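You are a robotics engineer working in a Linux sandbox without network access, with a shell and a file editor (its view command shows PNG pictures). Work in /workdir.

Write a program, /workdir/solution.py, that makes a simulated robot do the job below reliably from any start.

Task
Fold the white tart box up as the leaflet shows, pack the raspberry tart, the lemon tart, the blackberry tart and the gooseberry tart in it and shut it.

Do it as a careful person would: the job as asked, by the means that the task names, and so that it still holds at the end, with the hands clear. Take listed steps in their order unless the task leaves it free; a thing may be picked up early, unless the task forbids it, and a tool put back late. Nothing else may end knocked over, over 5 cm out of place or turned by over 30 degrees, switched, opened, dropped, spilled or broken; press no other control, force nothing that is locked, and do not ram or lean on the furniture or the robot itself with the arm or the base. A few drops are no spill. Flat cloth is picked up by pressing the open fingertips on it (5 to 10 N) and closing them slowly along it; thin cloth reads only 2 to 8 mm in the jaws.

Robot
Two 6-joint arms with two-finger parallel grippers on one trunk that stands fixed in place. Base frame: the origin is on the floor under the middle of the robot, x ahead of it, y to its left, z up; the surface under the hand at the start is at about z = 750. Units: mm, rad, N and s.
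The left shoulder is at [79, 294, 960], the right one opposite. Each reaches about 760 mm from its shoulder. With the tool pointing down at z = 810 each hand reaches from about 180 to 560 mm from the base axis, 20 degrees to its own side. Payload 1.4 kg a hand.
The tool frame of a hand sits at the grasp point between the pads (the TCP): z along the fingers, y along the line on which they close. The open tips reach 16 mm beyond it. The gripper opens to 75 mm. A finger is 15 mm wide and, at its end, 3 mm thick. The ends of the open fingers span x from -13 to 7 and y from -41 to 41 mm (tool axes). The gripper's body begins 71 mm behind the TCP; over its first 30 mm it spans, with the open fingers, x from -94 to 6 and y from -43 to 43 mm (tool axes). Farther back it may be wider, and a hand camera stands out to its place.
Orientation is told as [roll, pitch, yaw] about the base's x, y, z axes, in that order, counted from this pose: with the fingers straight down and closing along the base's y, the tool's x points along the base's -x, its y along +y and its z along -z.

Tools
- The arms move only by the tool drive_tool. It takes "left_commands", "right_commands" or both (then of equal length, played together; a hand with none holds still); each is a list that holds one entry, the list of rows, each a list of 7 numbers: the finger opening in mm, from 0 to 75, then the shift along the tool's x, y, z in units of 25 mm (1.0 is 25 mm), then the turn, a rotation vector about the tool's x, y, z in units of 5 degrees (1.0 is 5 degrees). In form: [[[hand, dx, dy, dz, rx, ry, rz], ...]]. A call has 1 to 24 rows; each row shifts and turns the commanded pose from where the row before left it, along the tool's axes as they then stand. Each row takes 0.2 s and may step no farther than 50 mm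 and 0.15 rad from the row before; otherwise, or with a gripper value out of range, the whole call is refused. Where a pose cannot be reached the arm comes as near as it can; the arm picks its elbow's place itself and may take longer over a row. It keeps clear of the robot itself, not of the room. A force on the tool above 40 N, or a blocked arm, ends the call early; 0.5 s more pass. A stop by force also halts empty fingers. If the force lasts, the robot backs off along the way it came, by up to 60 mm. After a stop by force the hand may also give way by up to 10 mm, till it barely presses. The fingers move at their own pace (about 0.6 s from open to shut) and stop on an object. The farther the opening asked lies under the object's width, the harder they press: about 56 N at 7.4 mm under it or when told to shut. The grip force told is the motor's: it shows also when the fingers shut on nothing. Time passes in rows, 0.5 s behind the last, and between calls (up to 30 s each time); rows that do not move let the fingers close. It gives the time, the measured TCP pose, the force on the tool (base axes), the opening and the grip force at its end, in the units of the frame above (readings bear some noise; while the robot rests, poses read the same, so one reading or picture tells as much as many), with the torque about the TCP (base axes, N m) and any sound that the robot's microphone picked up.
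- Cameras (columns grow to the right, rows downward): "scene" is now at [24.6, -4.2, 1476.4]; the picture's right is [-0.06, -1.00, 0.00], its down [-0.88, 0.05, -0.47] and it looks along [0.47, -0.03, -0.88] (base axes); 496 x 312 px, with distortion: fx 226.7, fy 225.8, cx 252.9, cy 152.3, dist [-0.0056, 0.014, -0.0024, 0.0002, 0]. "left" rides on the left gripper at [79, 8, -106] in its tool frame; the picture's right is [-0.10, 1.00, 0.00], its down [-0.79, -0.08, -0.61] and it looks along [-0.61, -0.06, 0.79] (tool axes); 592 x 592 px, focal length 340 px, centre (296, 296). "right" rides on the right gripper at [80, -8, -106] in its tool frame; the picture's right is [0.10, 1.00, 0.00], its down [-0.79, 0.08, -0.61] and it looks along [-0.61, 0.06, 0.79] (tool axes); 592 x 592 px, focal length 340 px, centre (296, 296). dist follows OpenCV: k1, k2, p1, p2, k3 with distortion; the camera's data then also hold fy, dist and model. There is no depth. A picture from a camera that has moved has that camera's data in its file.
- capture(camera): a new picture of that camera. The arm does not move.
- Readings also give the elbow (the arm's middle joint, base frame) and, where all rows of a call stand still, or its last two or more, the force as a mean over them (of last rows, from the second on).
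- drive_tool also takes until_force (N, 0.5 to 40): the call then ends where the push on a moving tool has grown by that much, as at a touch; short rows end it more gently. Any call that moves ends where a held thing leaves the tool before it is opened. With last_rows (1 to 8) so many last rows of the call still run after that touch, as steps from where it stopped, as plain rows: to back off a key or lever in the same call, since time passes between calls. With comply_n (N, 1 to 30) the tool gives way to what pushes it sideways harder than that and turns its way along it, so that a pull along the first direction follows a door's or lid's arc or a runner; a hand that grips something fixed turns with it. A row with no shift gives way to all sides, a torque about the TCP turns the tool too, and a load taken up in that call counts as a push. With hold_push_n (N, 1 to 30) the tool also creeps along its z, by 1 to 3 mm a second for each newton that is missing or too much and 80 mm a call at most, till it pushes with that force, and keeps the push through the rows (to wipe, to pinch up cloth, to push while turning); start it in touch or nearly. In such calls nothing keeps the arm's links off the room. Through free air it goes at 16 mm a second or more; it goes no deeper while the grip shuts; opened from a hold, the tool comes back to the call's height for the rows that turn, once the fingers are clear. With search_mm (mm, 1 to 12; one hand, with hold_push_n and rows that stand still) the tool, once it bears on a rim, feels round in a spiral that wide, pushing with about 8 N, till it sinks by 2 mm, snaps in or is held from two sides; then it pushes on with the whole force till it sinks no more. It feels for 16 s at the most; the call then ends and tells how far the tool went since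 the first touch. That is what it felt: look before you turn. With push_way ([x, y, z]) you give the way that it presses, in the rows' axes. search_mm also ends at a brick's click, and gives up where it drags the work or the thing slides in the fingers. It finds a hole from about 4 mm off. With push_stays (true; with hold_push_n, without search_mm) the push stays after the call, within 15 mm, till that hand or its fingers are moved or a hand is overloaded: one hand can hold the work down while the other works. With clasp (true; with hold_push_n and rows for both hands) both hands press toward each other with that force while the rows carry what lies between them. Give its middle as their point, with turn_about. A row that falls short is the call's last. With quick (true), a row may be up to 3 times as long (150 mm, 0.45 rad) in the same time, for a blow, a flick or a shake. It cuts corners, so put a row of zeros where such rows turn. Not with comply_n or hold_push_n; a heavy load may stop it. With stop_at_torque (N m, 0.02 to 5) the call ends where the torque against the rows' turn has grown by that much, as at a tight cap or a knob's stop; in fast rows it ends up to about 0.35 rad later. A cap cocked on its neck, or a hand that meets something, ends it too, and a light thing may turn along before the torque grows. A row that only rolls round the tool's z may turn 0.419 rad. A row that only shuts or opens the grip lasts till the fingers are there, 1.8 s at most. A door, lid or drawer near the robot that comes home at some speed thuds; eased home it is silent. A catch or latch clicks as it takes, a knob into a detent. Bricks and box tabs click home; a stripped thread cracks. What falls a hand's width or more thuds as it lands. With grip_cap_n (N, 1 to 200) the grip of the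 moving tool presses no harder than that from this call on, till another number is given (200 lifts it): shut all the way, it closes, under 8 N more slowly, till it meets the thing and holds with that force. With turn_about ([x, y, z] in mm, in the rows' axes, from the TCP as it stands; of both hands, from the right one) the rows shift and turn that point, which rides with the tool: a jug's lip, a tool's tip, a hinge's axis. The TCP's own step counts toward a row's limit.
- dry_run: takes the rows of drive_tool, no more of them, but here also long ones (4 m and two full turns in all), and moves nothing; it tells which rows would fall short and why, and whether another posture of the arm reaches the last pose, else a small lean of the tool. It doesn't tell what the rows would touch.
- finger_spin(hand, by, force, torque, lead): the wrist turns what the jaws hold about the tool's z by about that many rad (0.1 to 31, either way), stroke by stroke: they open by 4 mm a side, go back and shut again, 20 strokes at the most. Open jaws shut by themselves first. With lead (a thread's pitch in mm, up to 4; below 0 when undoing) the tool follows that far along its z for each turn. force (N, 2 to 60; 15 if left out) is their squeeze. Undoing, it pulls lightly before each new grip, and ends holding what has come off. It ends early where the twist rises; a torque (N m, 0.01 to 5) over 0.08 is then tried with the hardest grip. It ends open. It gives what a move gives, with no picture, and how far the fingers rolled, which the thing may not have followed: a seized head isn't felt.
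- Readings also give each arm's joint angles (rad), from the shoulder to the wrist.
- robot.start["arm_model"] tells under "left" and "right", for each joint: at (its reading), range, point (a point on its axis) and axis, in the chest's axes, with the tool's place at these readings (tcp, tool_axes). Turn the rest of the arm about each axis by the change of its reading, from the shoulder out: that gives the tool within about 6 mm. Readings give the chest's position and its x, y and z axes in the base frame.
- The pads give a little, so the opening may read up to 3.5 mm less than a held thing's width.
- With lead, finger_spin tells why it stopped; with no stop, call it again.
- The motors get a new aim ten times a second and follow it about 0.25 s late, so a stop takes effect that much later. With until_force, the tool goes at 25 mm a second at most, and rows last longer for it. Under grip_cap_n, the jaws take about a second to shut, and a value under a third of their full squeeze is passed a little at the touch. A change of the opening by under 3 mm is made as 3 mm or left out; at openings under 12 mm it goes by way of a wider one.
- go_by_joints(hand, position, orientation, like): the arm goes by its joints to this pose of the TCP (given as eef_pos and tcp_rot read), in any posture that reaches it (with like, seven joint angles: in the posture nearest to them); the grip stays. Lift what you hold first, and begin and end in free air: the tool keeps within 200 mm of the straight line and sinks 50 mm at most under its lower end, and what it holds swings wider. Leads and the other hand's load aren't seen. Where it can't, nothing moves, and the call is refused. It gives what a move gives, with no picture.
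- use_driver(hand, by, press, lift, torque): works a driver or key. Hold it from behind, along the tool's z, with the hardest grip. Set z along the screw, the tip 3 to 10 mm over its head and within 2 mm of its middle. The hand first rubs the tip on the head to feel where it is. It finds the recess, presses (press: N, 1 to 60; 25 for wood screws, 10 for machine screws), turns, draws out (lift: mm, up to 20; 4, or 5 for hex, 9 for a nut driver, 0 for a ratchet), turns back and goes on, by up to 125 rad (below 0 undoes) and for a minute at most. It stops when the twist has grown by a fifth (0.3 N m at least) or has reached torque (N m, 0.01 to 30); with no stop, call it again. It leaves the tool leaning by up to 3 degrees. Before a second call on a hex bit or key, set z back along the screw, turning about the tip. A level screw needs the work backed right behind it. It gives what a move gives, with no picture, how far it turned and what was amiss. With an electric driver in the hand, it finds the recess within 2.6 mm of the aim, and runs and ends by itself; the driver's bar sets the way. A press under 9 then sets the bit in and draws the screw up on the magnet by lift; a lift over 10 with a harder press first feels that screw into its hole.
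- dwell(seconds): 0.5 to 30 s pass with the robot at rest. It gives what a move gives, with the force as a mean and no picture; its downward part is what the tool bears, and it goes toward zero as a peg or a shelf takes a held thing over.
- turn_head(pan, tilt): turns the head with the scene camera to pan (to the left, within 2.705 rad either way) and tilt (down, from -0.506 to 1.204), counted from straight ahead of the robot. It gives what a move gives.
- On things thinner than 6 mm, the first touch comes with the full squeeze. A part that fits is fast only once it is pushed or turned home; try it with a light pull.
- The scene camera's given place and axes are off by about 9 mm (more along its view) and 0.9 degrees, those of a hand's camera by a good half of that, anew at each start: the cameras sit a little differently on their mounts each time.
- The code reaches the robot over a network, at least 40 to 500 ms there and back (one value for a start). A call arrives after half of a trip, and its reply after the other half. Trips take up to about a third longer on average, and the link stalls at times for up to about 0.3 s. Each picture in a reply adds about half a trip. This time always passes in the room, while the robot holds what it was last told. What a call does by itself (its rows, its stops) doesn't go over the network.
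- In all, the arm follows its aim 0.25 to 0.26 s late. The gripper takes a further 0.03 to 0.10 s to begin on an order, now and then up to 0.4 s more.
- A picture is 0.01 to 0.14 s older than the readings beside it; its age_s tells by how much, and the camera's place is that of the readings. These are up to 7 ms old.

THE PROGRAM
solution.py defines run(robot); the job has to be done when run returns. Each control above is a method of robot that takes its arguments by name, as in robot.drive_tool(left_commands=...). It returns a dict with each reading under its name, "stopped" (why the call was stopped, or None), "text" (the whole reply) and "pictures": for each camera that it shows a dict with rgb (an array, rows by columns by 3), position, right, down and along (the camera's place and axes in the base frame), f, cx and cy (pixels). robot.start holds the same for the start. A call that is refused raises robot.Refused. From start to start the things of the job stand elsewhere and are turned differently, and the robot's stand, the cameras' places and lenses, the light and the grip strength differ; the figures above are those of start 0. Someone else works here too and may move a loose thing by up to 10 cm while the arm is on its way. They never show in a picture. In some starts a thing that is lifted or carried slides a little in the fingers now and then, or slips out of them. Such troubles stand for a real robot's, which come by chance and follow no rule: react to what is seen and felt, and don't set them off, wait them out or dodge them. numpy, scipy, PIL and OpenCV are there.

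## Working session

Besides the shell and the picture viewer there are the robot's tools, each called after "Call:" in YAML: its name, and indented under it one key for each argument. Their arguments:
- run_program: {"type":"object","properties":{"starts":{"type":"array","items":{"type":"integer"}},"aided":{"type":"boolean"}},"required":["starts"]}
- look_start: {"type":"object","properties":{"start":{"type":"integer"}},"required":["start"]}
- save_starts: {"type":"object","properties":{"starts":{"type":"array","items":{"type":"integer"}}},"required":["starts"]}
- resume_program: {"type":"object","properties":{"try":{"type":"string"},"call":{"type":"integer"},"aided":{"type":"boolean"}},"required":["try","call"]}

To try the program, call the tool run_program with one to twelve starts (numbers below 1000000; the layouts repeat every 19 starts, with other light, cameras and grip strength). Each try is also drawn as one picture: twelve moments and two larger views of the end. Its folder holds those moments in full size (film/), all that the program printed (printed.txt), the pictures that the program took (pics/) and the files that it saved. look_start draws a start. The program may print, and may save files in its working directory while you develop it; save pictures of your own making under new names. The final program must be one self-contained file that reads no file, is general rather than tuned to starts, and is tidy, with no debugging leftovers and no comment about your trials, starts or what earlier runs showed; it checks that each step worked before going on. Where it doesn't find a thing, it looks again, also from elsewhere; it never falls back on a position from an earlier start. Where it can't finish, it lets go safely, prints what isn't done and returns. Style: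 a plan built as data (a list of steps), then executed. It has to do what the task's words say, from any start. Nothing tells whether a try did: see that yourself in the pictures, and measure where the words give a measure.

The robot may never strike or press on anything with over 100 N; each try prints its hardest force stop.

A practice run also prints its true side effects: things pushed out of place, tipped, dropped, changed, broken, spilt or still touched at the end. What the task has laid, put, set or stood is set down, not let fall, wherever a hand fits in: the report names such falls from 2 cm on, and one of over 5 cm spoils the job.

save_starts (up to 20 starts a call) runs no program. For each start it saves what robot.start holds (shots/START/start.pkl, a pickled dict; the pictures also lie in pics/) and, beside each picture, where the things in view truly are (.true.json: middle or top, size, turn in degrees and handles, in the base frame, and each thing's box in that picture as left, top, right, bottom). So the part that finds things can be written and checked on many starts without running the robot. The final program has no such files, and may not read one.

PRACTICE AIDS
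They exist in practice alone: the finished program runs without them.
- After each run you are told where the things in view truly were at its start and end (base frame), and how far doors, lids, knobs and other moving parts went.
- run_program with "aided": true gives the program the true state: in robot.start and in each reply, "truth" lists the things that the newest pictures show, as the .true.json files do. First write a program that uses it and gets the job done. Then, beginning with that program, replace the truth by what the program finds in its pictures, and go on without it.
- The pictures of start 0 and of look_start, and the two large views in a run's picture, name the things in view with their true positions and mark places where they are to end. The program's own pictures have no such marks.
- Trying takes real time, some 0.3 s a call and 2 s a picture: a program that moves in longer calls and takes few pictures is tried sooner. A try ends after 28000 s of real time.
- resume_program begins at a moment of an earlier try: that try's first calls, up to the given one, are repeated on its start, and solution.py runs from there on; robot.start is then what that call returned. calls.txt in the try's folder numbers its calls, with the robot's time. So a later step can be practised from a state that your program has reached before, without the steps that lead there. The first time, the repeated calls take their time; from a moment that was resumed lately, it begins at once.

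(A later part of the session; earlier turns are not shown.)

```bash
cd /workdir; cat fin/2_card.py fin/5_arm.py
```

```text
# ---------------------------------------------------------------- the card
# The box frame has its origin on the table under the middle of the base, Y toward the double front wall and
# Z up; the far side is at +X. All measures are those of the flat blank.


def oblong(x0, x1, y0, y1):
    return [(x0, y0), (x1, y0), (x1, y1), (x0, y1)]


def edge_samples(polygon, step=4.0):
    """Points along a convex polygon in the middle of the card, and their normals out of it."""
    corners = np.c_[polygon, np.full(len(polygon), CARD / 2)]
    samples = []
    for a, b in zip(corners, np.roll(corners, -1, 0)):
        length = np.linalg.norm(b - a)
        if length >= 8:
            normal = np.cross(b - a, EZ) / length
            normal *= np.sign(normal @ (a - corners.mean(0)))
            shares = np.linspace(2, length - 2, max(2, int(length / step))) / length
            samples += [(a + (b - a) * share, normal) for share in shares]
    return np.array(samples)


def half_planes(polygon):
    """The edges of a convex polygon as eight rows (normal, distance), some of them twice."""
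    corners = np.array(polygon, float)
    normals = (np.roll(corners, -1, 0) - corners) @ [[0, -1], [1, 0]]
    normals /= np.linalg.norm(normals, axis=1)[:, None] * np.sign(normals[0] @ (corners[0] - corners.mean(0)))
    return np.resize(np.c_[normals, (normals * corners).sum(1)], (8, 3))


class Panel:
    """A stiff part of the card: the panel that it hangs on, the middle of its crease and the way out from it."""

    def __init__(self, parent, hinge, out, *pieces):
        self.parent, self.hinge, self.out = parent, np.r_[hinge, CARD / 2], np.r_[out, 0.0]
        self.axis, self.pieces = np.cross(self.out, EZ), [np.array(piece, float) for piece in pieces]
        self.length = max(((piece - hinge) @ out).max() for piece in self.pieces)
        self.samples = np.concatenate([edge_samples(piece) for piece in pieces])


def make_panels():
    front_ear = np.array([(89.5, 88), (134, 88), (134, 127), (124, 147.2), (89.5, 147.2)])
    back_ear = np.array([(89.5, -88), (134, -88), (134, -124), (124, -144.6), (89.5, -144.6)])
    wing = np.array([(81.5, -147), (90, -148.7), (97, -153), (110, -168), (123, -192), (123, -291), (81.5, -308.5)])
    inner_wall = [(-84, 147.3), (84, 147.3), (81.3, 193.6), (-81.3, 193.6)]
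    tabs = oblong(-62, -32.5, 193.6, 196.4), oblong(32.5, 62, 193.6, 196.4)
    panels = {
        "base": Panel(None, (0, 0), (0, 0), oblong(-86.5, 86.5, -91.7, 91.6)),
        "front wall": Panel("base", (0, 91.6), (0, 1), oblong(-86.5, 86.5, 91.6, 140.5)),
        "wall top": Panel("front wall", (0, 140.5), (0, 1), oblong(-84, 84, 140.5, 147.3)),
        "inner wall": Panel("wall top", (0, 147.3), (0, 1), inner_wall, *tabs),
        "back wall": Panel("base", (0, -91.7), (0, -1), oblong(-86.5, 86.5, -140.8, -91.7)),
        "lid": Panel("back wall", (0, -140.8), (0, -1), oblong(-81.5, 81.5, -314, -140.8)),
        "flap": Panel("lid", (0, -314), (0, -1), [(-76, -314), (76, -314), (66, -355), (-66, -355)]),
    }
    for name, x in (("far", 1), ("near", -1)):
        side = f"{name} side"
        panels[side] = Panel("base", (86.5 * x, 0), (x, 0), oblong(86.5 * x, 135.6 * x, -88, 88))
        panels[f"{name} front ear"] = Panel(side, (110 * x, 88), (0, 1), front_ear * [x, 1])
        panels[f"{name} back ear"] = Panel(side, (110 * x, -88), (0, -1), back_ear * [x, 1])
        panels[f"{name} wing"] = Panel("lid", (81.5 * x, -240), (x, 0), wing * [x, 1])
    return panels


PANELS = make_panels()
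SIDES, HINGES = ("far side", "near side"), ("back wall", "lid")
PIECES = [name for name, panel in PANELS.items() for _ in panel.pieces]
PIECE_EDGES = np.array([half_planes(piece) for panel in PANELS.values() for piece in panel.pieces])
OWNERS = np.array([name for name, panel in PANELS.items() for _ in panel.samples])


def family(name):
    """A panel and all that hang on it."""
    return [name] + [kin for child, panel in PANELS.items() if panel.parent == name for kin in family(child)]


def rest_after(angle):
    """The angle that a crease springs back to when it has been held at this one."""
    return max(0.0, 0.64 * (angle - 12))


class Shape:
    """The card with its creases at given angles in degrees."""

    def __init__(self, angles):
        self.angles = {name: float(angles.get(name, 0.0)) for name in PANELS}
        self.places = {"base": (np.eye(3), np.zeros(3))}
        for name, panel in PANELS.items():
            if panel.parent:
                rotation, shift = self.places[panel.parent]
                fold = about(panel.axis, self.angles[name])
                self.places[name] = rotation @ fold, rotation @ (panel.hinge - fold @ panel.hinge) + shift

    def __getitem__(self, name):
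        return self.angles[name]

    def but(self, changes):
        return Shape({**self.angles, **changes})

    def point(self, name, flat):
        """Where a point of the flat blank has got to."""
        rotation, shift = self.places[name]
        return np.asarray(flat, float) @ rotation.T + shift

    def shaded(self, eye):
        """The panels that turn a steep outer face to this point. In the table's light such a face may look like wood."""
        return [name for name, (rotation, shift) in self.places.items()
                if (eye - shift) @ rotation[:, 2] < 0 and rotation[2, 2] > -0.5 and name != "inner wall"]

    def solids(self, names):
        """The corners of the two faces of each piece of these panels."""
        for name in names:
            for piece in PANELS[name].pieces:
                yield [self.point(name, np.c_[piece, np.full(len(piece), z)]) for z in (0.0, CARD)]

    def edges(self):
        """For all edge samples: the point, the way out of the panel and the panel's normal."""
        parts = [(self.point(name, panel.samples[:, 0]), panel.samples[:, 1] @ self.places[name][0].T,
                  np.tile(self.places[name][0][:, 2], (len(panel.samples), 1))) for name, panel in PANELS.items()]
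        return [np.concatenate(part) for part in zip(*parts)]

    def motion(self, crease, points, owners):
        """How points of the card move for a degree more at a crease."""
        panel = PANELS[crease]
        way = np.cross(self.places[crease][0] @ panel.axis, points - self.point(crease, panel.hinge))
        return np.radians(way) * np.isin(owners, family(crease))[:, None]

    def gap(self, balls, skip=()):
        """The least distance of balls from the table and from the panels that are not skipped."""
        kept = [i for i, name in enumerate(PIECES) if name not in skip]
        rotations, shifts = map(np.array, zip(*(self.places[PIECES[i]] for i in kept)))
        local = (balls[..., None, :, :3] - shifts[:, None]) @ rotations
        edges = PIECE_EDGES[kept]
        beside = (local[..., :2] @ edges[..., :2].transpose(0, 2, 1) - edges[:, None, :, 2]).max(-1)
        apart = np.hypot(np.maximum(beside, 0), np.maximum(np.abs(local[..., 2] - CARD / 2) - CARD / 2, 0))
        return (np.minimum(apart.min(-2), balls[..., 2]) - balls[..., 3]).min(-1)
# ---------------------------------------------------------------- the arms


class Arm:
    """One arm: its command, and the errors between what its motors read and where it truly is."""

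    # Joint offsets, sag of three joints per N m, turn and shift of the camera on its mount.
    PRIOR = np.r_[np.zeros(6), 0.0012, 0.0016, 0.0065, np.zeros(6)]
    SPREAD = np.r_[np.full(6, 0.035), 0.0007, 0.0007, 0.002, np.full(3, 0.007), np.full(3, 4.0)]
    TIP_CORNER = np.array([5.9, 1.7, 15.7])

    def __init__(self, start, hand):
        self.hand, self.chain, self.errors = hand, Chain(start, hand), self.PRIOR.copy()
        (position, rotation), (eye, axes) = read_pose(start, hand), View(start["pictures"][hand]).pose
        self.mount = rotation.T @ (eye - position), rotation.T @ axes
        self.sightings, self.tips = [], None
        self.offset, self.cap, self.holding = np.zeros(3), 200, False
        self.take_over(start, start[hand + "_width"])

    def take_over(self, reply, width):
        """Goes on from where the hand is."""
        self.q = self.sent = self.joints(reply)
        self.lead, self.trim, self.goal = np.zeros(6), np.zeros(3), self.pose_at(self.q, width)

    def joints(self, reply):
        q = np.array(reply[self.hand + "_joint angles"])[Chain.JOINTS]
        exact = self.chain.inverse(*read_pose(reply, self.hand), q)
        return q if exact is None else exact

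    def bend(self, weight, errors):
        return errors[:6] + np.r_[0, errors[6:9], 0, 0] * weight

    def true_pose(self, q):
        return self.chain.forward(q + self.bend(self.chain.weight(q), self.errors))[:2]

    def pose_at(self, q, width):
        position, rotation = self.true_pose(q)
        return Pose(WORLD.local(position + rotation @ TIP), rotation, width)

    def camera_on(self, position, rotation, errors):
        return position + rotation @ (self.mount[0] + errors[12:]), rotation @ self.mount[1] @ turn(errors[9:12])

    def solve(self, pose, q=None):
        """The motor angles (near q) that truly put the finger tips at this pose, or None."""
        position = WORLD.world(pose.tip) - pose.rotation @ TIP
        first = self.chain.postures(position, pose.rotation) if q is None else q + self.errors[:6]
        true = self.chain.inverse(position, pose.rotation, first)
        return None if true is None else true - self.bend(self.chain.weight(true - self.errors[:6]), self.errors)

    def balls(self, q, width):
        """The hand, wrist and forearm (the last seven) as balls in the base frame, for one posture or many."""
        position, rotation, points, _ = self.chain.forward(q + self.errors[:6])
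        hand = hand_balls(width)
        shares = np.linspace(0, 1, 7)[:, None]
        centres = np.concatenate([hand[:, :3] @ np.swapaxes(rotation, -1, -2) + position[..., None, :],
                                  points[..., 4:5, :], points[..., 3:5, :].mean(-2, keepdims=True),
                                  points[..., 2:3, :] * shares + points[..., 3:4, :] * (1 - shares)], -2)
        radii = np.broadcast_to(np.r_[hand[:, 3], np.full(9, 42.0)][:, None], centres.shape[:-1] + (1,))
        return np.concatenate([centres, radii], -1)

    def cover(self, q, width):
        """Balls that cover all of the arm in a picture."""
        points = self.chain.forward(q + self.errors[:6])[2]
        links = np.r_[np.linspace(points[1], points[2], 8), np.linspace(points[2], points[3], 10)]
        return np.r_[self.balls(q, width) + [0, 0, 0, 9], np.c_[links, np.r_[np.full(8, 70), np.linspace(75, 52, 10)]]]

    def rows_for(self, poses):
        """For each pose of the base frame the row of drive_tool and the arm's state after it."""
        q, lead, sent, rows = self.q, self.lead, self.sent, []
        for pose in poses:
            before, q = q, self.solve(pose.but(shift=self.trim), q)
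            if q is None:
                raise Trouble(f"the {self.hand} hand cannot reach far enough")
            lead = np.clip(lead + 2 * (q - before), -Chain.FRICTION, Chain.FRICTION)
            command = q + lead + self.chain.effort(q, pose.push) * (Chain.GIVE + Chain.HIDDEN_GIVE)
            command = np.clip(command, self.chain.limits[:, 0] + 0.035, self.chain.limits[:, 1] - 0.035)
            step = self.chain.step(sent, command)
            count = int(max(np.linalg.norm(step[:3]) / 46, np.linalg.norm(step[3:]) / 0.143)) + 1
            for part in np.linspace(sent, command, count + 1)[1:]:
                row = np.r_[np.clip(pose.width, 0, 75), self.chain.step(sent, part) / np.repeat([25, np.radians(5)], 3)]
                rows.append((row.tolist(), (q, lead, part, pose)))
                sent = part
        return rows

    def add_sighting(self, q, fit):
        covariance = fit.covariance[3:, 3:] + np.diag(np.repeat([0.003, 0.8], 3) ** 2)
        whiten = np.linalg.inv(np.linalg.cholesky(covariance))
        self.sightings.append((q, self.chain.weight(q), fit.box, *fit.pose, whiten))

    def misfits(self, errors, box):
        """All sightings of the flat blank and of the finger tips against the model, in standard deviations."""
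        parts = [(errors - self.PRIOR) / self.SPREAD]
        for q, weight, seen, eye, axes, whiten in self.sightings:
            position, rotation = self.camera_on(*self.chain.forward(q + self.bend(weight, errors))[:2], errors)
            rotation = seen.rotation @ box.rotation.T @ rotation
            parts.append(whiten @ np.r_[rotvec(rotation @ axes.T), seen.world(box.local(position)) - eye])
        if self.tips:
            lens, pixels, width = self.tips
            corners = np.array([(self.TIP_CORNER + EY * width / 2) * [1, side, 1] for side in (-1, 1)])
            parts.append((project(corners, self.camera_on(np.zeros(3), np.eye(3), errors), *lens) - pixels).ravel())
        return np.concatenate(parts)


def fit_errors(arms, guess):
    """Fits both arms' errors and the blank's place to all sightings; gives that place."""
    spread = np.array([10.0, 10.0, 1.7])

    def misfits(x):
        parts = [arm.misfits(errors, Frame(*x[30:])) for arm, errors in zip(arms, x[:30].reshape(2, -1))]
        return np.concatenate(parts + [(x[30:] - guess.values) / spread])

    first = np.concatenate([arm.errors for arm in arms] + [guess.values])
    scale = np.r_[Arm.SPREAD, Arm.SPREAD, spread]
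    x = least_squares(misfits, first, x_scale=scale, loss="soft_l1", f_scale=2.0, max_nfev=20).x
    for arm, errors in zip(arms, x[:30].reshape(2, -1)):
        arm.errors = errors
        arm.goal = arm.pose_at(arm.q, arm.goal.width)
    return Frame(*x[30:])


def body_gap(balls):
    """How far balls are from the robot's platform and from the arms' feet."""
    x, y, z, radius = np.moveaxis(balls, -1, 0)
    platform = np.hypot(np.maximum(x - 146, 0), np.maximum(z - 835, 0))
    foot = np.hypot(np.maximum(np.hypot(x - 60, np.abs(y) - 300) - 40, 0), np.maximum(z - 990, 0))
    return (np.minimum(platform, foot) - radius).min(-1)
```

```bash
cd /workdir; cat fin/6_rig.py fin/7_holds.py
```

```text
# ---------------------------------------------------------------- moving and looking

# One way to do something: the hand, what speaks against it, its poses in the box frame, and the details.
Option = namedtuple("Option", "hand cost poses detail", defaults=[None])
BULK = np.array([(79, 0, -112, 21), (-78, -28, -80, 17), (-78, 28, -80, 17), (-10, -28, -80, 17), (-10, 28, -80, 17),
                 (-44, 0, -112, 31), (-44, 0, -166, 42), (1, -3, 12, 5), (1, 3, 12, 5)], float)
PARKED = {hand: Pose((230, y, 180), attitude(0), 75) for hand, y in zip(HANDS, (400, -400))}
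AT_EASE = 20.0


def fill(start, path, speed, spin):
    """The path with so many more poses that no row is longer than speed (mm) or spin (degrees)."""
    poses = []
    for pose in path:
        push = np.linalg.norm(pose.push - start.push)
        length = max((np.linalg.norm(pose.tip - start.tip) + push) / speed, push / 4,
                     np.degrees(np.linalg.norm(rotvec(start.rotation.T @ pose.rotation))) / spin)
        count = max(1, int(np.ceil(length - 1e-3)))
        poses += [start.toward(pose, (i + 1) / count) for i in range(count)]
        start = pose
    return poses


def joint_path(postures):
    def count(a, b):
        return int(np.abs((b - a) * [1, 1, 1, 0.55, 0.55, 0.5]).max() / 0.06) + 2

    return np.concatenate([np.linspace(a, b, count(a, b))[1:] for a, b in zip(postures, postures[1:])])


class Rig:
    """Moves the hands in the box frame, and keeps track of the box."""

    def __init__(self, robot):
        self.robot, self.reply = robot, robot.start
        self.arms = {hand: Arm(robot.start, hand) for hand in HANDS}
        self.box, self.shape, self.room = Frame(400, -100, 0), Shape({}), None
        self.eye, self.last_views, self.tints, self.clicks = None, {}, {}, 0
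        self.sheet, self.tarts, self.packed, self.attempt = None, {}, {}, 0

    def all_tarts(self):
        """Where the tarts were last seen, in the base frame; the packed ones go with the box."""
        return self.tarts | {name: self.box.world(middle) for name, middle in self.packed.items()}

    def for_arm(self, hand, pose):
        """A pose of the box frame as the arm's model has to take it."""
        return pose.seen_from(WORLD, self.box).but(shift=-self.arms[hand].offset)

    def in_box(self, hand, pose):
        return pose.but(shift=self.arms[hand].offset).seen_from(self.box, WORLD)

    def goal(self, hand):
        return self.in_box(hand, self.arms[hand].goal)

    def width(self, hand):
        return self.reply[hand + "_width"]

    def joints(self, hand):
        """The joints' angles, less what the hand's push has bent them by."""
        arm = self.arms[hand]
        q = arm.joints(self.reply)
        return q - arm.chain.effort(q, arm.goal.push) * Chain.HIDDEN_GIVE

    def where(self, hand):
        """The pose that the hand has got to."""
        return self.in_box(hand, self.arms[hand].pose_at(self.joints(hand), self.width(hand)))

    def lag(self, hand):
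        """How far the finger tips are held back from their goal."""
        return np.linalg.norm(self.where(hand).tip - self.goal(hand).tip)

    def call(self, control, **arguments):
        try:
            self.reply = {**self.reply, **getattr(self.robot, control)(**arguments)}
        except self.robot.Refused as refusal:
            raise Trouble(f"{control} was refused: {refusal}") from refusal
        self.clicks += sum(line.count("click") for line in self.reply["text"].split("\n") if line.startswith("heard"))

    def pause(self, seconds):
        self.call("dwell", seconds=seconds)

    def go(self, hand, *path, speed=35.0, spin=6.5, rest=0, cap=None):
        """Takes a hand through poses; it rests for so many rows at the end. cap limits the grip from now on."""
        arm = self.arms[hand]
        poses = fill(arm.goal, [self.for_arm(hand, pose) for pose in path], speed, spin)
        rows = arm.rows_for(poses + poses[-1:] * rest)
        while rows:
            extra, arm.cap = ({}, arm.cap) if cap in (None, arm.cap) else ({"grip_cap_n": cap}, cap)
            before = self.reply
            self.call("drive_tool", **{hand + "_commands": [[row for row, _ in rows[:24]]]}, **extra)
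            stop = self.reply["stopped"]
            short = re.search(rf"{hand} hand out of reach(?:.*short by ([\d.]+) mm and ([\d.]+) rad)?", self.reply["text"])
            done = int(re.search(r"row (\d+)", stop)[1]) if stop and "row" in stop else min(len(rows), 24)
            (arm.q, arm.lead, arm.sent, arm.goal), rows = rows[done - 1][1], rows[done:]
            if stop:
                self.restore(OTHER[hand], before)
            if stop or short:
                with suppress(Trouble):
                    self.call("go_by_joints", hand=hand, position=list(self.reply[hand + "_eef_pos"]),
                              orientation=list(self.reply[hand + "_tcp_rot"]), like=list(self.reply[hand + "_joint angles"]))
                arm.take_over(self.reply, arm.goal.width)
                if stop and (arm.holding or "left the tool" not in stop):
                    raise Trouble(stop)
                if short and not (short[1] and float(short[1]) < 4 and float(short[2]) < 0.1):
                    raise Trouble(f"the {hand} arm is in the robot's own way")
                rows = arm.rows_for([state[-1] for _, state in rows] or poses[-1:] * bool(stop))
            if arm.holding and self.width(hand) < 0.8:
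                raise Trouble(f"the {hand} hand has lost its hold")

    def restore(self, hand, before):
        """A stop leaves the resting hand slack as well; if it was pressing, it presses again."""
        arm, goal = self.arms[hand], self.goal(hand)
        arm.take_over(before, goal.width)
        if goal.push.any():
            self.go(hand, goal)

    def settle(self, hand, axes=(1, 1, 0), within=1.5):
        """Shifts the command until the tips rest at their goal despite the joints' friction."""
        arm = self.arms[hand]
        for _ in range(2):
            miss = (self.goal(hand).tip - self.where(hand).tip) * axes
            if np.linalg.norm(miss) > within:
                arm.trim = np.clip(arm.trim + 0.7 * self.box.rotation @ miss, -12, 12)
                self.go(hand, self.goal(hand))

    def clearance(self, hand, postures, width):
        """How clear the arm stays of everything on a way through these postures; its ends may come nearer."""
        other = self.arms[OTHER[hand]]
        balls = self.arms[hand].balls(postures, width)
        near = self.shape.gap(np.concatenate([self.box.local(balls[..., :3]), balls[..., 3:]], -1))
        near = np.minimum(near, self.room.gap(balls)) if self.room else near
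        far = np.minimum(gap_between(balls, other.balls(other.q, other.goal.width)), body_gap(balls[:, :-7])) - 12
        steps = np.arange(len(postures))
        return (np.minimum(near, far) + np.maximum(0, 20 - 6 * np.minimum(steps, steps[::-1]))).min()

    def travel(self, hand, pose):
        """Takes a hand through free air, by the shortest of several ways that keeps clear of everything."""
        arm = self.arms[hand]
        last = arm.solve(self.for_arm(hand, pose))
        if last is None:
            raise Trouble(f"the {hand} hand cannot reach far enough")
        if np.abs(last - arm.q).max() > 0.5:
            arm.offset, arm.trim = np.zeros(3), np.zeros(3)

        def exits(end, q):
            raised = [arm.solve(end.back(back).but(shift=EZ * up), q)
                      for back, up in ((0, 40), (40, 0), (0, 90), (50, 50), (90, 0))]
            return [[q]] + [[q, high] for high in raised if high is not None and arm.chain.room(high) > 0.03]

        ways = []
        for out, home in product(exits(arm.goal, arm.q), exits(self.for_arm(hand, pose), last)):
            middles = [(out[-1] + home[-1]) / 2 - np.array([0, 0.8, 0.3, -1.1, 0, 0]) * rise for rise in (0.2, 0.45)]
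            ways += [joint_path(out + middle + home[::-1])
                     for middle in [[]] + [[q] for q in middles if arm.chain.room(q) > 0.04]]
        best, widest = None, -np.inf
        for way in sorted(ways, key=len):
            gap = self.clearance(hand, way, max(arm.goal.width, pose.width))
            best, widest = (way, gap) if gap > widest + 1 else (best, widest)
            if widest > 18:
                break
        self.note_gap(hand, widest)
        path = [self.in_box(hand, arm.pose_at(q, arm.goal.width if i < 2 else pose.width)) for i, q in enumerate(best)]
        self.go(hand, *path[:-1], pose, speed=42, spin=8)

    def note_gap(self, hand, gap):
        pass

    def is_parked(self, hand):
        return np.linalg.norm(self.arms[hand].goal.tip - PARKED[hand].tip) < 15

    def park(self, *hands):
        for hand in hands:
            if not self.is_parked(hand):
                self.travel(hand, PARKED[hand].seen_from(self.box, WORLD))

    def comfort(self, places, options, margin=15):
        """For each place of the box and each option, the least room (mm, or half degrees) left to the arm."""
        count = max(len(option.poses) for option in options)
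        paths = [(option.poses + option.poses[-1:] * count)[:count] for option in options]
        tips = np.array([[pose.tip for pose in path] for path in paths])
        rotations = np.array([[pose.rotation for pose in path] for path in paths])
        bulk = np.tile(BULK, tips.shape[:2] + (1, 1))
        bulk[..., -2:, 1] += np.multiply.outer([[pose.width for pose in path] for path in paths], [-0.5, 0.5])
        result = np.empty((len(places), len(options)))
        for hand, arm in self.arms.items():
            own = np.array([option.hand == hand for option in options])
            for i, place in enumerate(places if own.any() else []):
                rotation = place.rotation @ rotations[own]
                position = place.world(tips[own]) - rotation @ TIP
                balls = bulk[own]
                balls[..., :3] = position[..., None, :] + balls[..., :3] @ np.swapaxes(rotation, -1, -2)
                room = 2 * np.degrees(arm.chain.room(arm.chain.postures(position, rotation) - arm.errors[:6]))
                result[i, own] = np.min([room, body_gap(balls) - 30, self.room.gap(balls) - margin], (0, 2))
        return result

    def worth(self, places, options, margin=15):
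        """How good the options are at each place. A new attempt weighs them a little differently."""
        whims = [min(self.attempt, 2) * np.sin(99 * self.attempt * (option.poses[0].rotation @ [1, 2, 3]).sum()) ** 2
                 for option in options]
        costs = np.array([option.cost for option in options]) + 2 * np.array(whims)
        return np.minimum(self.comfort(places, options, margin), AT_EASE) - costs

    def view(self, camera):
        """A new picture, with its camera where the calibration has it and the arms masked."""
        self.call("capture", camera=camera)
        view = View(self.reply["pictures"][camera])
        for hand, arm in self.arms.items():
            if hand == camera:
                view.pose = arm.camera_on(*arm.true_pose(self.joints(hand)), arm.errors)
                view.hide(arm.balls(self.joints(hand), self.width(hand))[:22] + [0, 0, 0, 1.5])
                view.hide(np.r_[self.arms[hand].true_pose(self.joints(hand))[0], 0.8 * self.width(hand) * arm.holding][None])
                view.hidden[450:] = True
                self.last_views[hand] = copy(view)
        view.pose = self.eye if camera == "scene" and self.eye else view.pose
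        for hand in set(HANDS) - {camera}:
            view.hide(self.arms[hand].cover(self.joints(hand), self.width(hand)))
        view.grade(self.room.is_wood if self.room else before_robot, self.tints.get(camera))
        return view

    def sight(self, hand, reach=25, swing=6, unsure=None):
        """Finds the box, and the unsure creases' angles, in a hand's picture; corrects the hand by it."""
        view, arm = self.view(hand), self.arms[hand]
        fit = locate(view, self.box, self.shape, reach, swing, unsure or {})
        tip = WORLD.world(arm.pose_at(self.joints(hand), 0).tip)
        arm.offset = fit.pose[0] + fit.pose[1] @ view.pose[1].T @ (tip - view.pose[0]) - tip
        self.box, self.shape = fit.box, fit.shape

    def glance(self, hand, reach=15, swing=4):
        """A sighting from nearby, where too little may show to trust its angles; gives the shape seen, if any."""
        known = self.shape
        with suppress(Trouble):
            self.sight(hand, reach, swing)
            seen, self.shape = self.shape, known
            return seen
        return None

    def vantages(self, hand, unsure):
        """Poses from which this hand's camera can measure the unsure creases, each with the doubt that it leaves."""
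        target = np.mean([self.shape.point(name, PANELS[name].hinge) for name in unsure] + [np.zeros(3)], 0)
        options, arm, rated = [], self.arms[hand], []
        for yaw, (lean, slant), far in product(range(0, 360, 30), ((-10, 40), (5, 22), (10, 35), (30, 20)), (310, 400)):
            rotation = attitude(yaw, lean)
            pose = Pose(target - rotation @ (far * np.array([-sin(slant), 0, cos(slant)]) + CAMERA), rotation, 75)
            if self.shape.gap(pose.balls()) > 25:
                options.append(Option(hand, 0, [pose]))
        for option, comfort in zip(options, self.comfort([self.box], options)[0]):
            if comfort > 8:
                view, pose = copy(self.last_views[hand]), option.poses[0].seen_from(WORLD, self.box)
                view.pose = arm.camera_on(WORLD.world(pose.tip) - pose.rotation @ TIP, pose.rotation, arm.errors)
                view.back(self.room.is_wood)
                view.dark = view.hidden
                doubts, length = Fit(view, self.box, self.shape, [30, 30, 8], dict.fromkeys(unsure, 10.0)).foresee()
                cost = doubts[2:].sum() + doubts[:2].sum() / 4 + 1500 / (length + 1)
                rated.append(Option(hand, cost + np.linalg.norm(pose.tip - arm.goal.tip) / 400, option.poses, view))
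        return [option._replace(cost=option.cost + ambiguity(option.detail, self.box, self.shape, unsure))
                for option in sorted(rated, key=lambda option: option.cost)[:12]]

    def inspect(self, unsure, reach=45, swing=12):
        """Measures the box's place and creases from a good viewpoint; tries another if that shows too little."""
        options = sorted((option for hand in HANDS for option in self.vantages(hand, unsure)),
                         key=lambda option: option.cost)
        for hand, _, (pose,), _ in options[:1] + options[3:4]:
            self.park(OTHER[hand])
            self.travel(hand, pose)
            with suppress(Trouble):
                return self.sight(hand, reach, swing, unsure)
        self.survey(unsure)

    def survey(self, unsure=None, reach=140, swing=35):
        """Finds the box and maps the table with the head's camera, with both hands out of the way."""
        self.park(*HANDS)
        view = self.view("scene")
        fit = locate(view, self.box, self.shape, reach, swing, unsure or {})
        self.box, self.room = fit.box, Room(view, fit.box, fit.shape)
        self.shape = self.shape.but({name: fit.shape[name] for name in unsure or ()})
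        if self.sheet is not None:
            self.sheet = self.room.sort_things(self.sheet, self.tarts.values())
        return view


def before_robot(points):
    """A part of the room that is likely to be table."""
    return (np.abs(points[..., 0] - 440) < 120) & (np.abs(points[..., 1] + 180) < 280)
# ---------------------------------------------------------------- holding and placing the box

GRIP_DEPTH = 27
ON_TABLE = np.array([(x, y, 0) for x, y in oblong(-90, 90, -120, 120)])
BASE = np.array([(x, y, 0) for x, y in oblong(-75, 75, -90, 70)])


class Grip:
    """A hold on a panel's faces: where along its crease, how far from it, the fingers' lean and which way round."""

    def __init__(self, name, along, depth, lean, flip):
        panel = PANELS[name]
        self.name, self.along, self.depth, self.lean, self.flip = name, along, depth, lean, flip
        self.tip = panel.hinge + panel.axis * along + panel.out * depth
        ahead, across = -panel.out * cos(lean) - panel.axis * sin(lean), EZ * flip
        self.rotation = np.c_[np.cross(across, ahead), across, ahead]

    def on(self, shape, width=0, press=0):
        return Pose(shape.point(self.name, self.tip), shape.places[self.name][0] @ self.rotation, width, -press * EZ)

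    def around(self, shape, held, width):
        """Open jaws that stand as for the shape held, but with the panel as it is between them."""
        panel = PANELS[self.name]
        middle = self.tip + panel.out * (panel.length - self.depth) / 2
        return self.on(held, width).but(shift=shape.point(self.name, middle) - held.point(self.name, middle))


def grips(name, alongs, leans, depth=GRIP_DEPTH):
    return [Grip(name, along, depth, lean, flip) for along, lean, flip in product(alongs, leans, (1, -1))]


def blend(first, last, share):
    return Shape({name: first[name] + (last[name] - first[name]) * share for name in PANELS})


def grip_options(shape, candidates, stages, width, cost=0.0, hand="right"):
    """Ways to take a panel and lead it through the stages; each has the poses to come, to hold and to leave."""
    name = candidates[0].name
    paths = []
    for grip in candidates:
        around = grip.around(shape, stages[0], width)
        paths.append([around.back(55), around] + [grip.on(stage) for stage in stages] + [grip.on(stages[-1], 34).back(45)])
    balls = np.array([[pose.balls() for pose in path] for path in paths])
    coming = np.minimum(shape.gap(balls[:, :2]).min(1), shape.gap((balls[:, 0] + 2 * balls[:, 1]) / 3))
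    holding = np.min([stage.gap(balls[:, 2 + i], family(name)) for i, stage in enumerate(stages)], 0)
    return [Option(hand, cost + abs(grip.lean) % 90 / 25 + abs(grip.along) / 40 + max(0, 10 - before) + 2 * max(0, 3 - after),
                   path, (grip, stages))
            for grip, path, before, after in zip(candidates, paths, coming, holding) if before > 2 and after > -3]


def choose(rig, options, places=None):
    if not options:
        raise Trouble("there is no room for the hand")
    return options[rig.worth(places or [rig.box], options).min(0).argmax()]


def take(rig, option):
    """Takes hold of a panel, and checks that the card is in the jaws."""
    hand, grip, (hover, around, held), planned = option.hand, option.detail[0], option.poses[:3], rig.shape
    rig.travel(hand, hover)
    glimpse = rig.glance(hand, 25, 6) or planned
    seen = planned.but({name: glimpse[name] for name in HINGES})
    rig.arms[hand].offset = rig.arms[hand].offset - rig.box.rotation @ (grip.on(seen).tip - grip.on(planned).tip)
    rig.go(hand, hover, around, speed=10)
    rig.go(hand, around.but(width=20), around.but(width=20), around.toward(held, 0.3).but(width=14),
           around.toward(held, 0.6).but(width=0), held, speed=8, rest=4, cap=200)
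    for squeeze in (45, 34):
        if rig.reply[hand + "_gripper_force"] < 30:
            rig.go(hand, held, rest=3, cap=squeeze)
    if not 1.0 < rig.width(hand) < 6.0:
        raise Trouble(f"the {grip.name} is not in the jaws")
    rig.arms[hand].holding = True


def leave(rig, hand, pose, width=40):
    rig.go(hand, pose, speed=15)
    rig.arms[hand].holding = False
    rig.go(hand, pose.but(width=14), pose.but(width=width), pose.but(width=width), pose.but(width=width).back(55), speed=15)


def lead(rig, hand, grip, first, last, step, press=0):
    """Turns the panel in the jaws from one shape of the card to another."""
    count = int(abs(last[grip.name] - first[grip.name]) / step) + 2
    rig.go(hand, *(grip.on(blend(first, last, share), press=press) for share in np.linspace(0, 1, count)), speed=15)


def between(first, last, share):
    return Frame(*(first.values + (last.values - first.values) * share))


def carry(rig, hand, place):
    """Slides the box to a place by the wall that is in the jaws."""
    if place.distance(rig.box) > 1:
        held = rig.goal(hand).but(push=np.zeros(3))
        path = [held.seen_from(rig.box, between(rig.box, place, share)) for share in np.linspace(0.2, 1, 5)]
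        rig.go(hand, *path, speed=12, spin=3, rest=1)
        rig.box = place


def free_space(rig, places, ground):
    """How clear of other things the card lies at each place, and how far these points of it are on the table."""
    points = rig.shape.edges()[0][::3]
    balls = np.array([np.c_[place.world(points), np.zeros(len(points))] for place in places])
    depth = rig.room.depth[rig.room.cells(np.array([place.world(ground) for place in places]))].min(1)
    return np.min([rig.room.gap(balls) - 8, body_gap(balls), depth], 0)


def best_place(rig, demands, hint, pull=0.02, ground=ON_TABLE):
    """A place for the box at which each list of options has a good one: where it is, or else near the hint."""
    if not all(demands):
        raise Trouble("there is no room for the hand")
    hint = Frame(*hint)
    places = [Frame(*(hint.values + change))
              for change in product(spread_of(120, 15), spread_of(175, 25), spread_of(40, 8))]
    halfway = free_space(rig, [between(rig.box, place, 0.5) for place in places], ground)
    space = np.minimum(free_space(rig, places, ground), halfway + 8)
    losses = pull * np.array([place.distance(hint) for place in places]) + np.maximum(0, 12 - space) * np.where(space < 0, 3, 1)

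    def worth(place):
        worths = [rig.worth([place], options).max() for options in demands]
        return min(worths) + 0.1 * (np.mean(worths) - min(worths))

    bound = min(AT_EASE - min(option.cost for option in options) for options in demands)
    off_table = max(0, -rig.room.depth[rig.room.cells(rig.box.world(ground))].min())
    best, top = rig.box, worth(rig.box) - pull * rig.box.distance(hint) - 3 * off_table + 5
    for i in np.argsort(losses)[:1500]:
        if bound - losses[i] <= top:
            break
        if (score := worth(places[i]) - losses[i]) > top:
            best, top = places[i], score
    return best


def side_options(rig, sides, leans=range(-40, 41, 20)):
    """Ways to take the box by a side wall that stands."""
    depth, options = GRIP_DEPTH + 8 * bool(rig.packed), []
    for side in sides:
        if rig.shape[side] > 30:
            options += grip_options(rig.shape, grips(side, (-45, -20, 0, 20, 45), leans, depth),
                                    [rig.shape.but({side: 90})], 56, abs(rig.shape[side] - 90) / 10)
    return options


def let_side_go(rig, hand, grip):
    """Opens the jaws on a side wall while they follow it to where it springs."""
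    if rig.shape[grip.name] > 70:
        return leave(rig, hand, grip.on(rig.shape))
    rig.arms[hand].holding = False
    held, around = rig.goal(hand), grip.around(rig.shape, rig.shape.but({grip.name: 90}), 50)
    rig.go(hand, *(held.toward(around, share).but(width=width) for share, width in ((0.3, 0), (0.6, 6), (0.9, 10), (1, 14))),
           around, around, around.back(45), speed=15)


def bring(rig, place):
    """Moves the box to a place, with a new hold on the way if need be."""
    for _ in range(3):
        if place.distance(rig.box) < 20:
            return
        options = side_options(rig, SIDES)
        options += [option._replace(hand="left", cost=option.cost + 6) for option in options]
        for share in (1, 0.65, 0.35):
            goal = between(rig.box, place, share)
            option = choose(rig, options, [rig.box, goal])
            if rig.comfort([rig.box, goal], [option]).min() > 4:
                break
        rig.park(OTHER[option.hand])
        take(rig, option)
        carry(rig, option.hand, goal)
        let_side_go(rig, option.hand, option.detail[0])
        rig.glance(option.hand, 40, 10)


def arrange(rig, demands, hint, pull=0.02, ground=ON_TABLE):
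    bring(rig, best_place(rig, demands, hint, pull, ground))


def take_side_to(rig, options, hint, pull=0.02):
    """Takes a side wall and slides the box by it to where the option goes well; gives that option."""
    place = best_place(rig, [options], hint, pull)
    there = rig.worth([place], options)[0]
    here = rig.worth([rig.box], [option._replace(poses=option.poses[:3]) for option in options])[0]
    if np.minimum(here, there).max() < min(there.max() - 4, 8):
        bring(rig, place)
        here = rig.worth([rig.box], [option._replace(poses=option.poses[:3]) for option in options])[0]
    option = options[np.minimum(here, there).argmax()]
    rig.park(OTHER[option.hand])
    take(rig, option)
    carry(rig, option.hand, place)
    return option


def arm_balls(rig, option):
    """The balls of an arm at each pose of an option."""
    arm, poses = rig.arms[option.hand], [pose.seen_from(WORLD, rig.box) for pose in option.poses]
    rotations = np.array([pose.rotation for pose in poses])
    q = arm.chain.postures(WORLD.world([pose.tip for pose in poses]) - rotations @ TIP, rotations)
    return arm.balls(q - arm.errors[:6], max(pose.width for pose in poses))


def beside(rig, options, busy, part=slice(None)):
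    """The best option among those that stay clear of the other arm, which goes through the option busy."""
    theirs = arm_balls(rig, busy).reshape(-1, 4)
    gaps = [gap_between(arm_balls(rig, option)[part], theirs).min() - 25 for option in options]
    scores = np.min([rig.comfort([rig.box], options)[0], gaps, np.full(len(options), AT_EASE)], 0)
    return options[(scores - [option.cost for option in options]).argmax()]


def pin(rig, option, force):
    """Holds the card down with the finger tips."""
    hover, spot = option.poses
    if np.linalg.norm(rig.goal(option.hand).tip - spot.tip) > 12 or not rig.goal(option.hand).push.any():
        unpin(rig, option.hand)
        rig.travel(option.hand, hover)
        rig.go(option.hand, spot.but(shift=15 * EZ), speed=15)
        rig.go(option.hand, spot, spot.but(push=-force * EZ), speed=6, rest=1)


def unpin(rig, hand, lift=45):
    if rig.goal(hand).push.any():
        pose = rig.goal(hand).but(push=np.zeros(3))
        rig.go(hand, pose, pose.but(shift=lift * EZ), speed=12)
```

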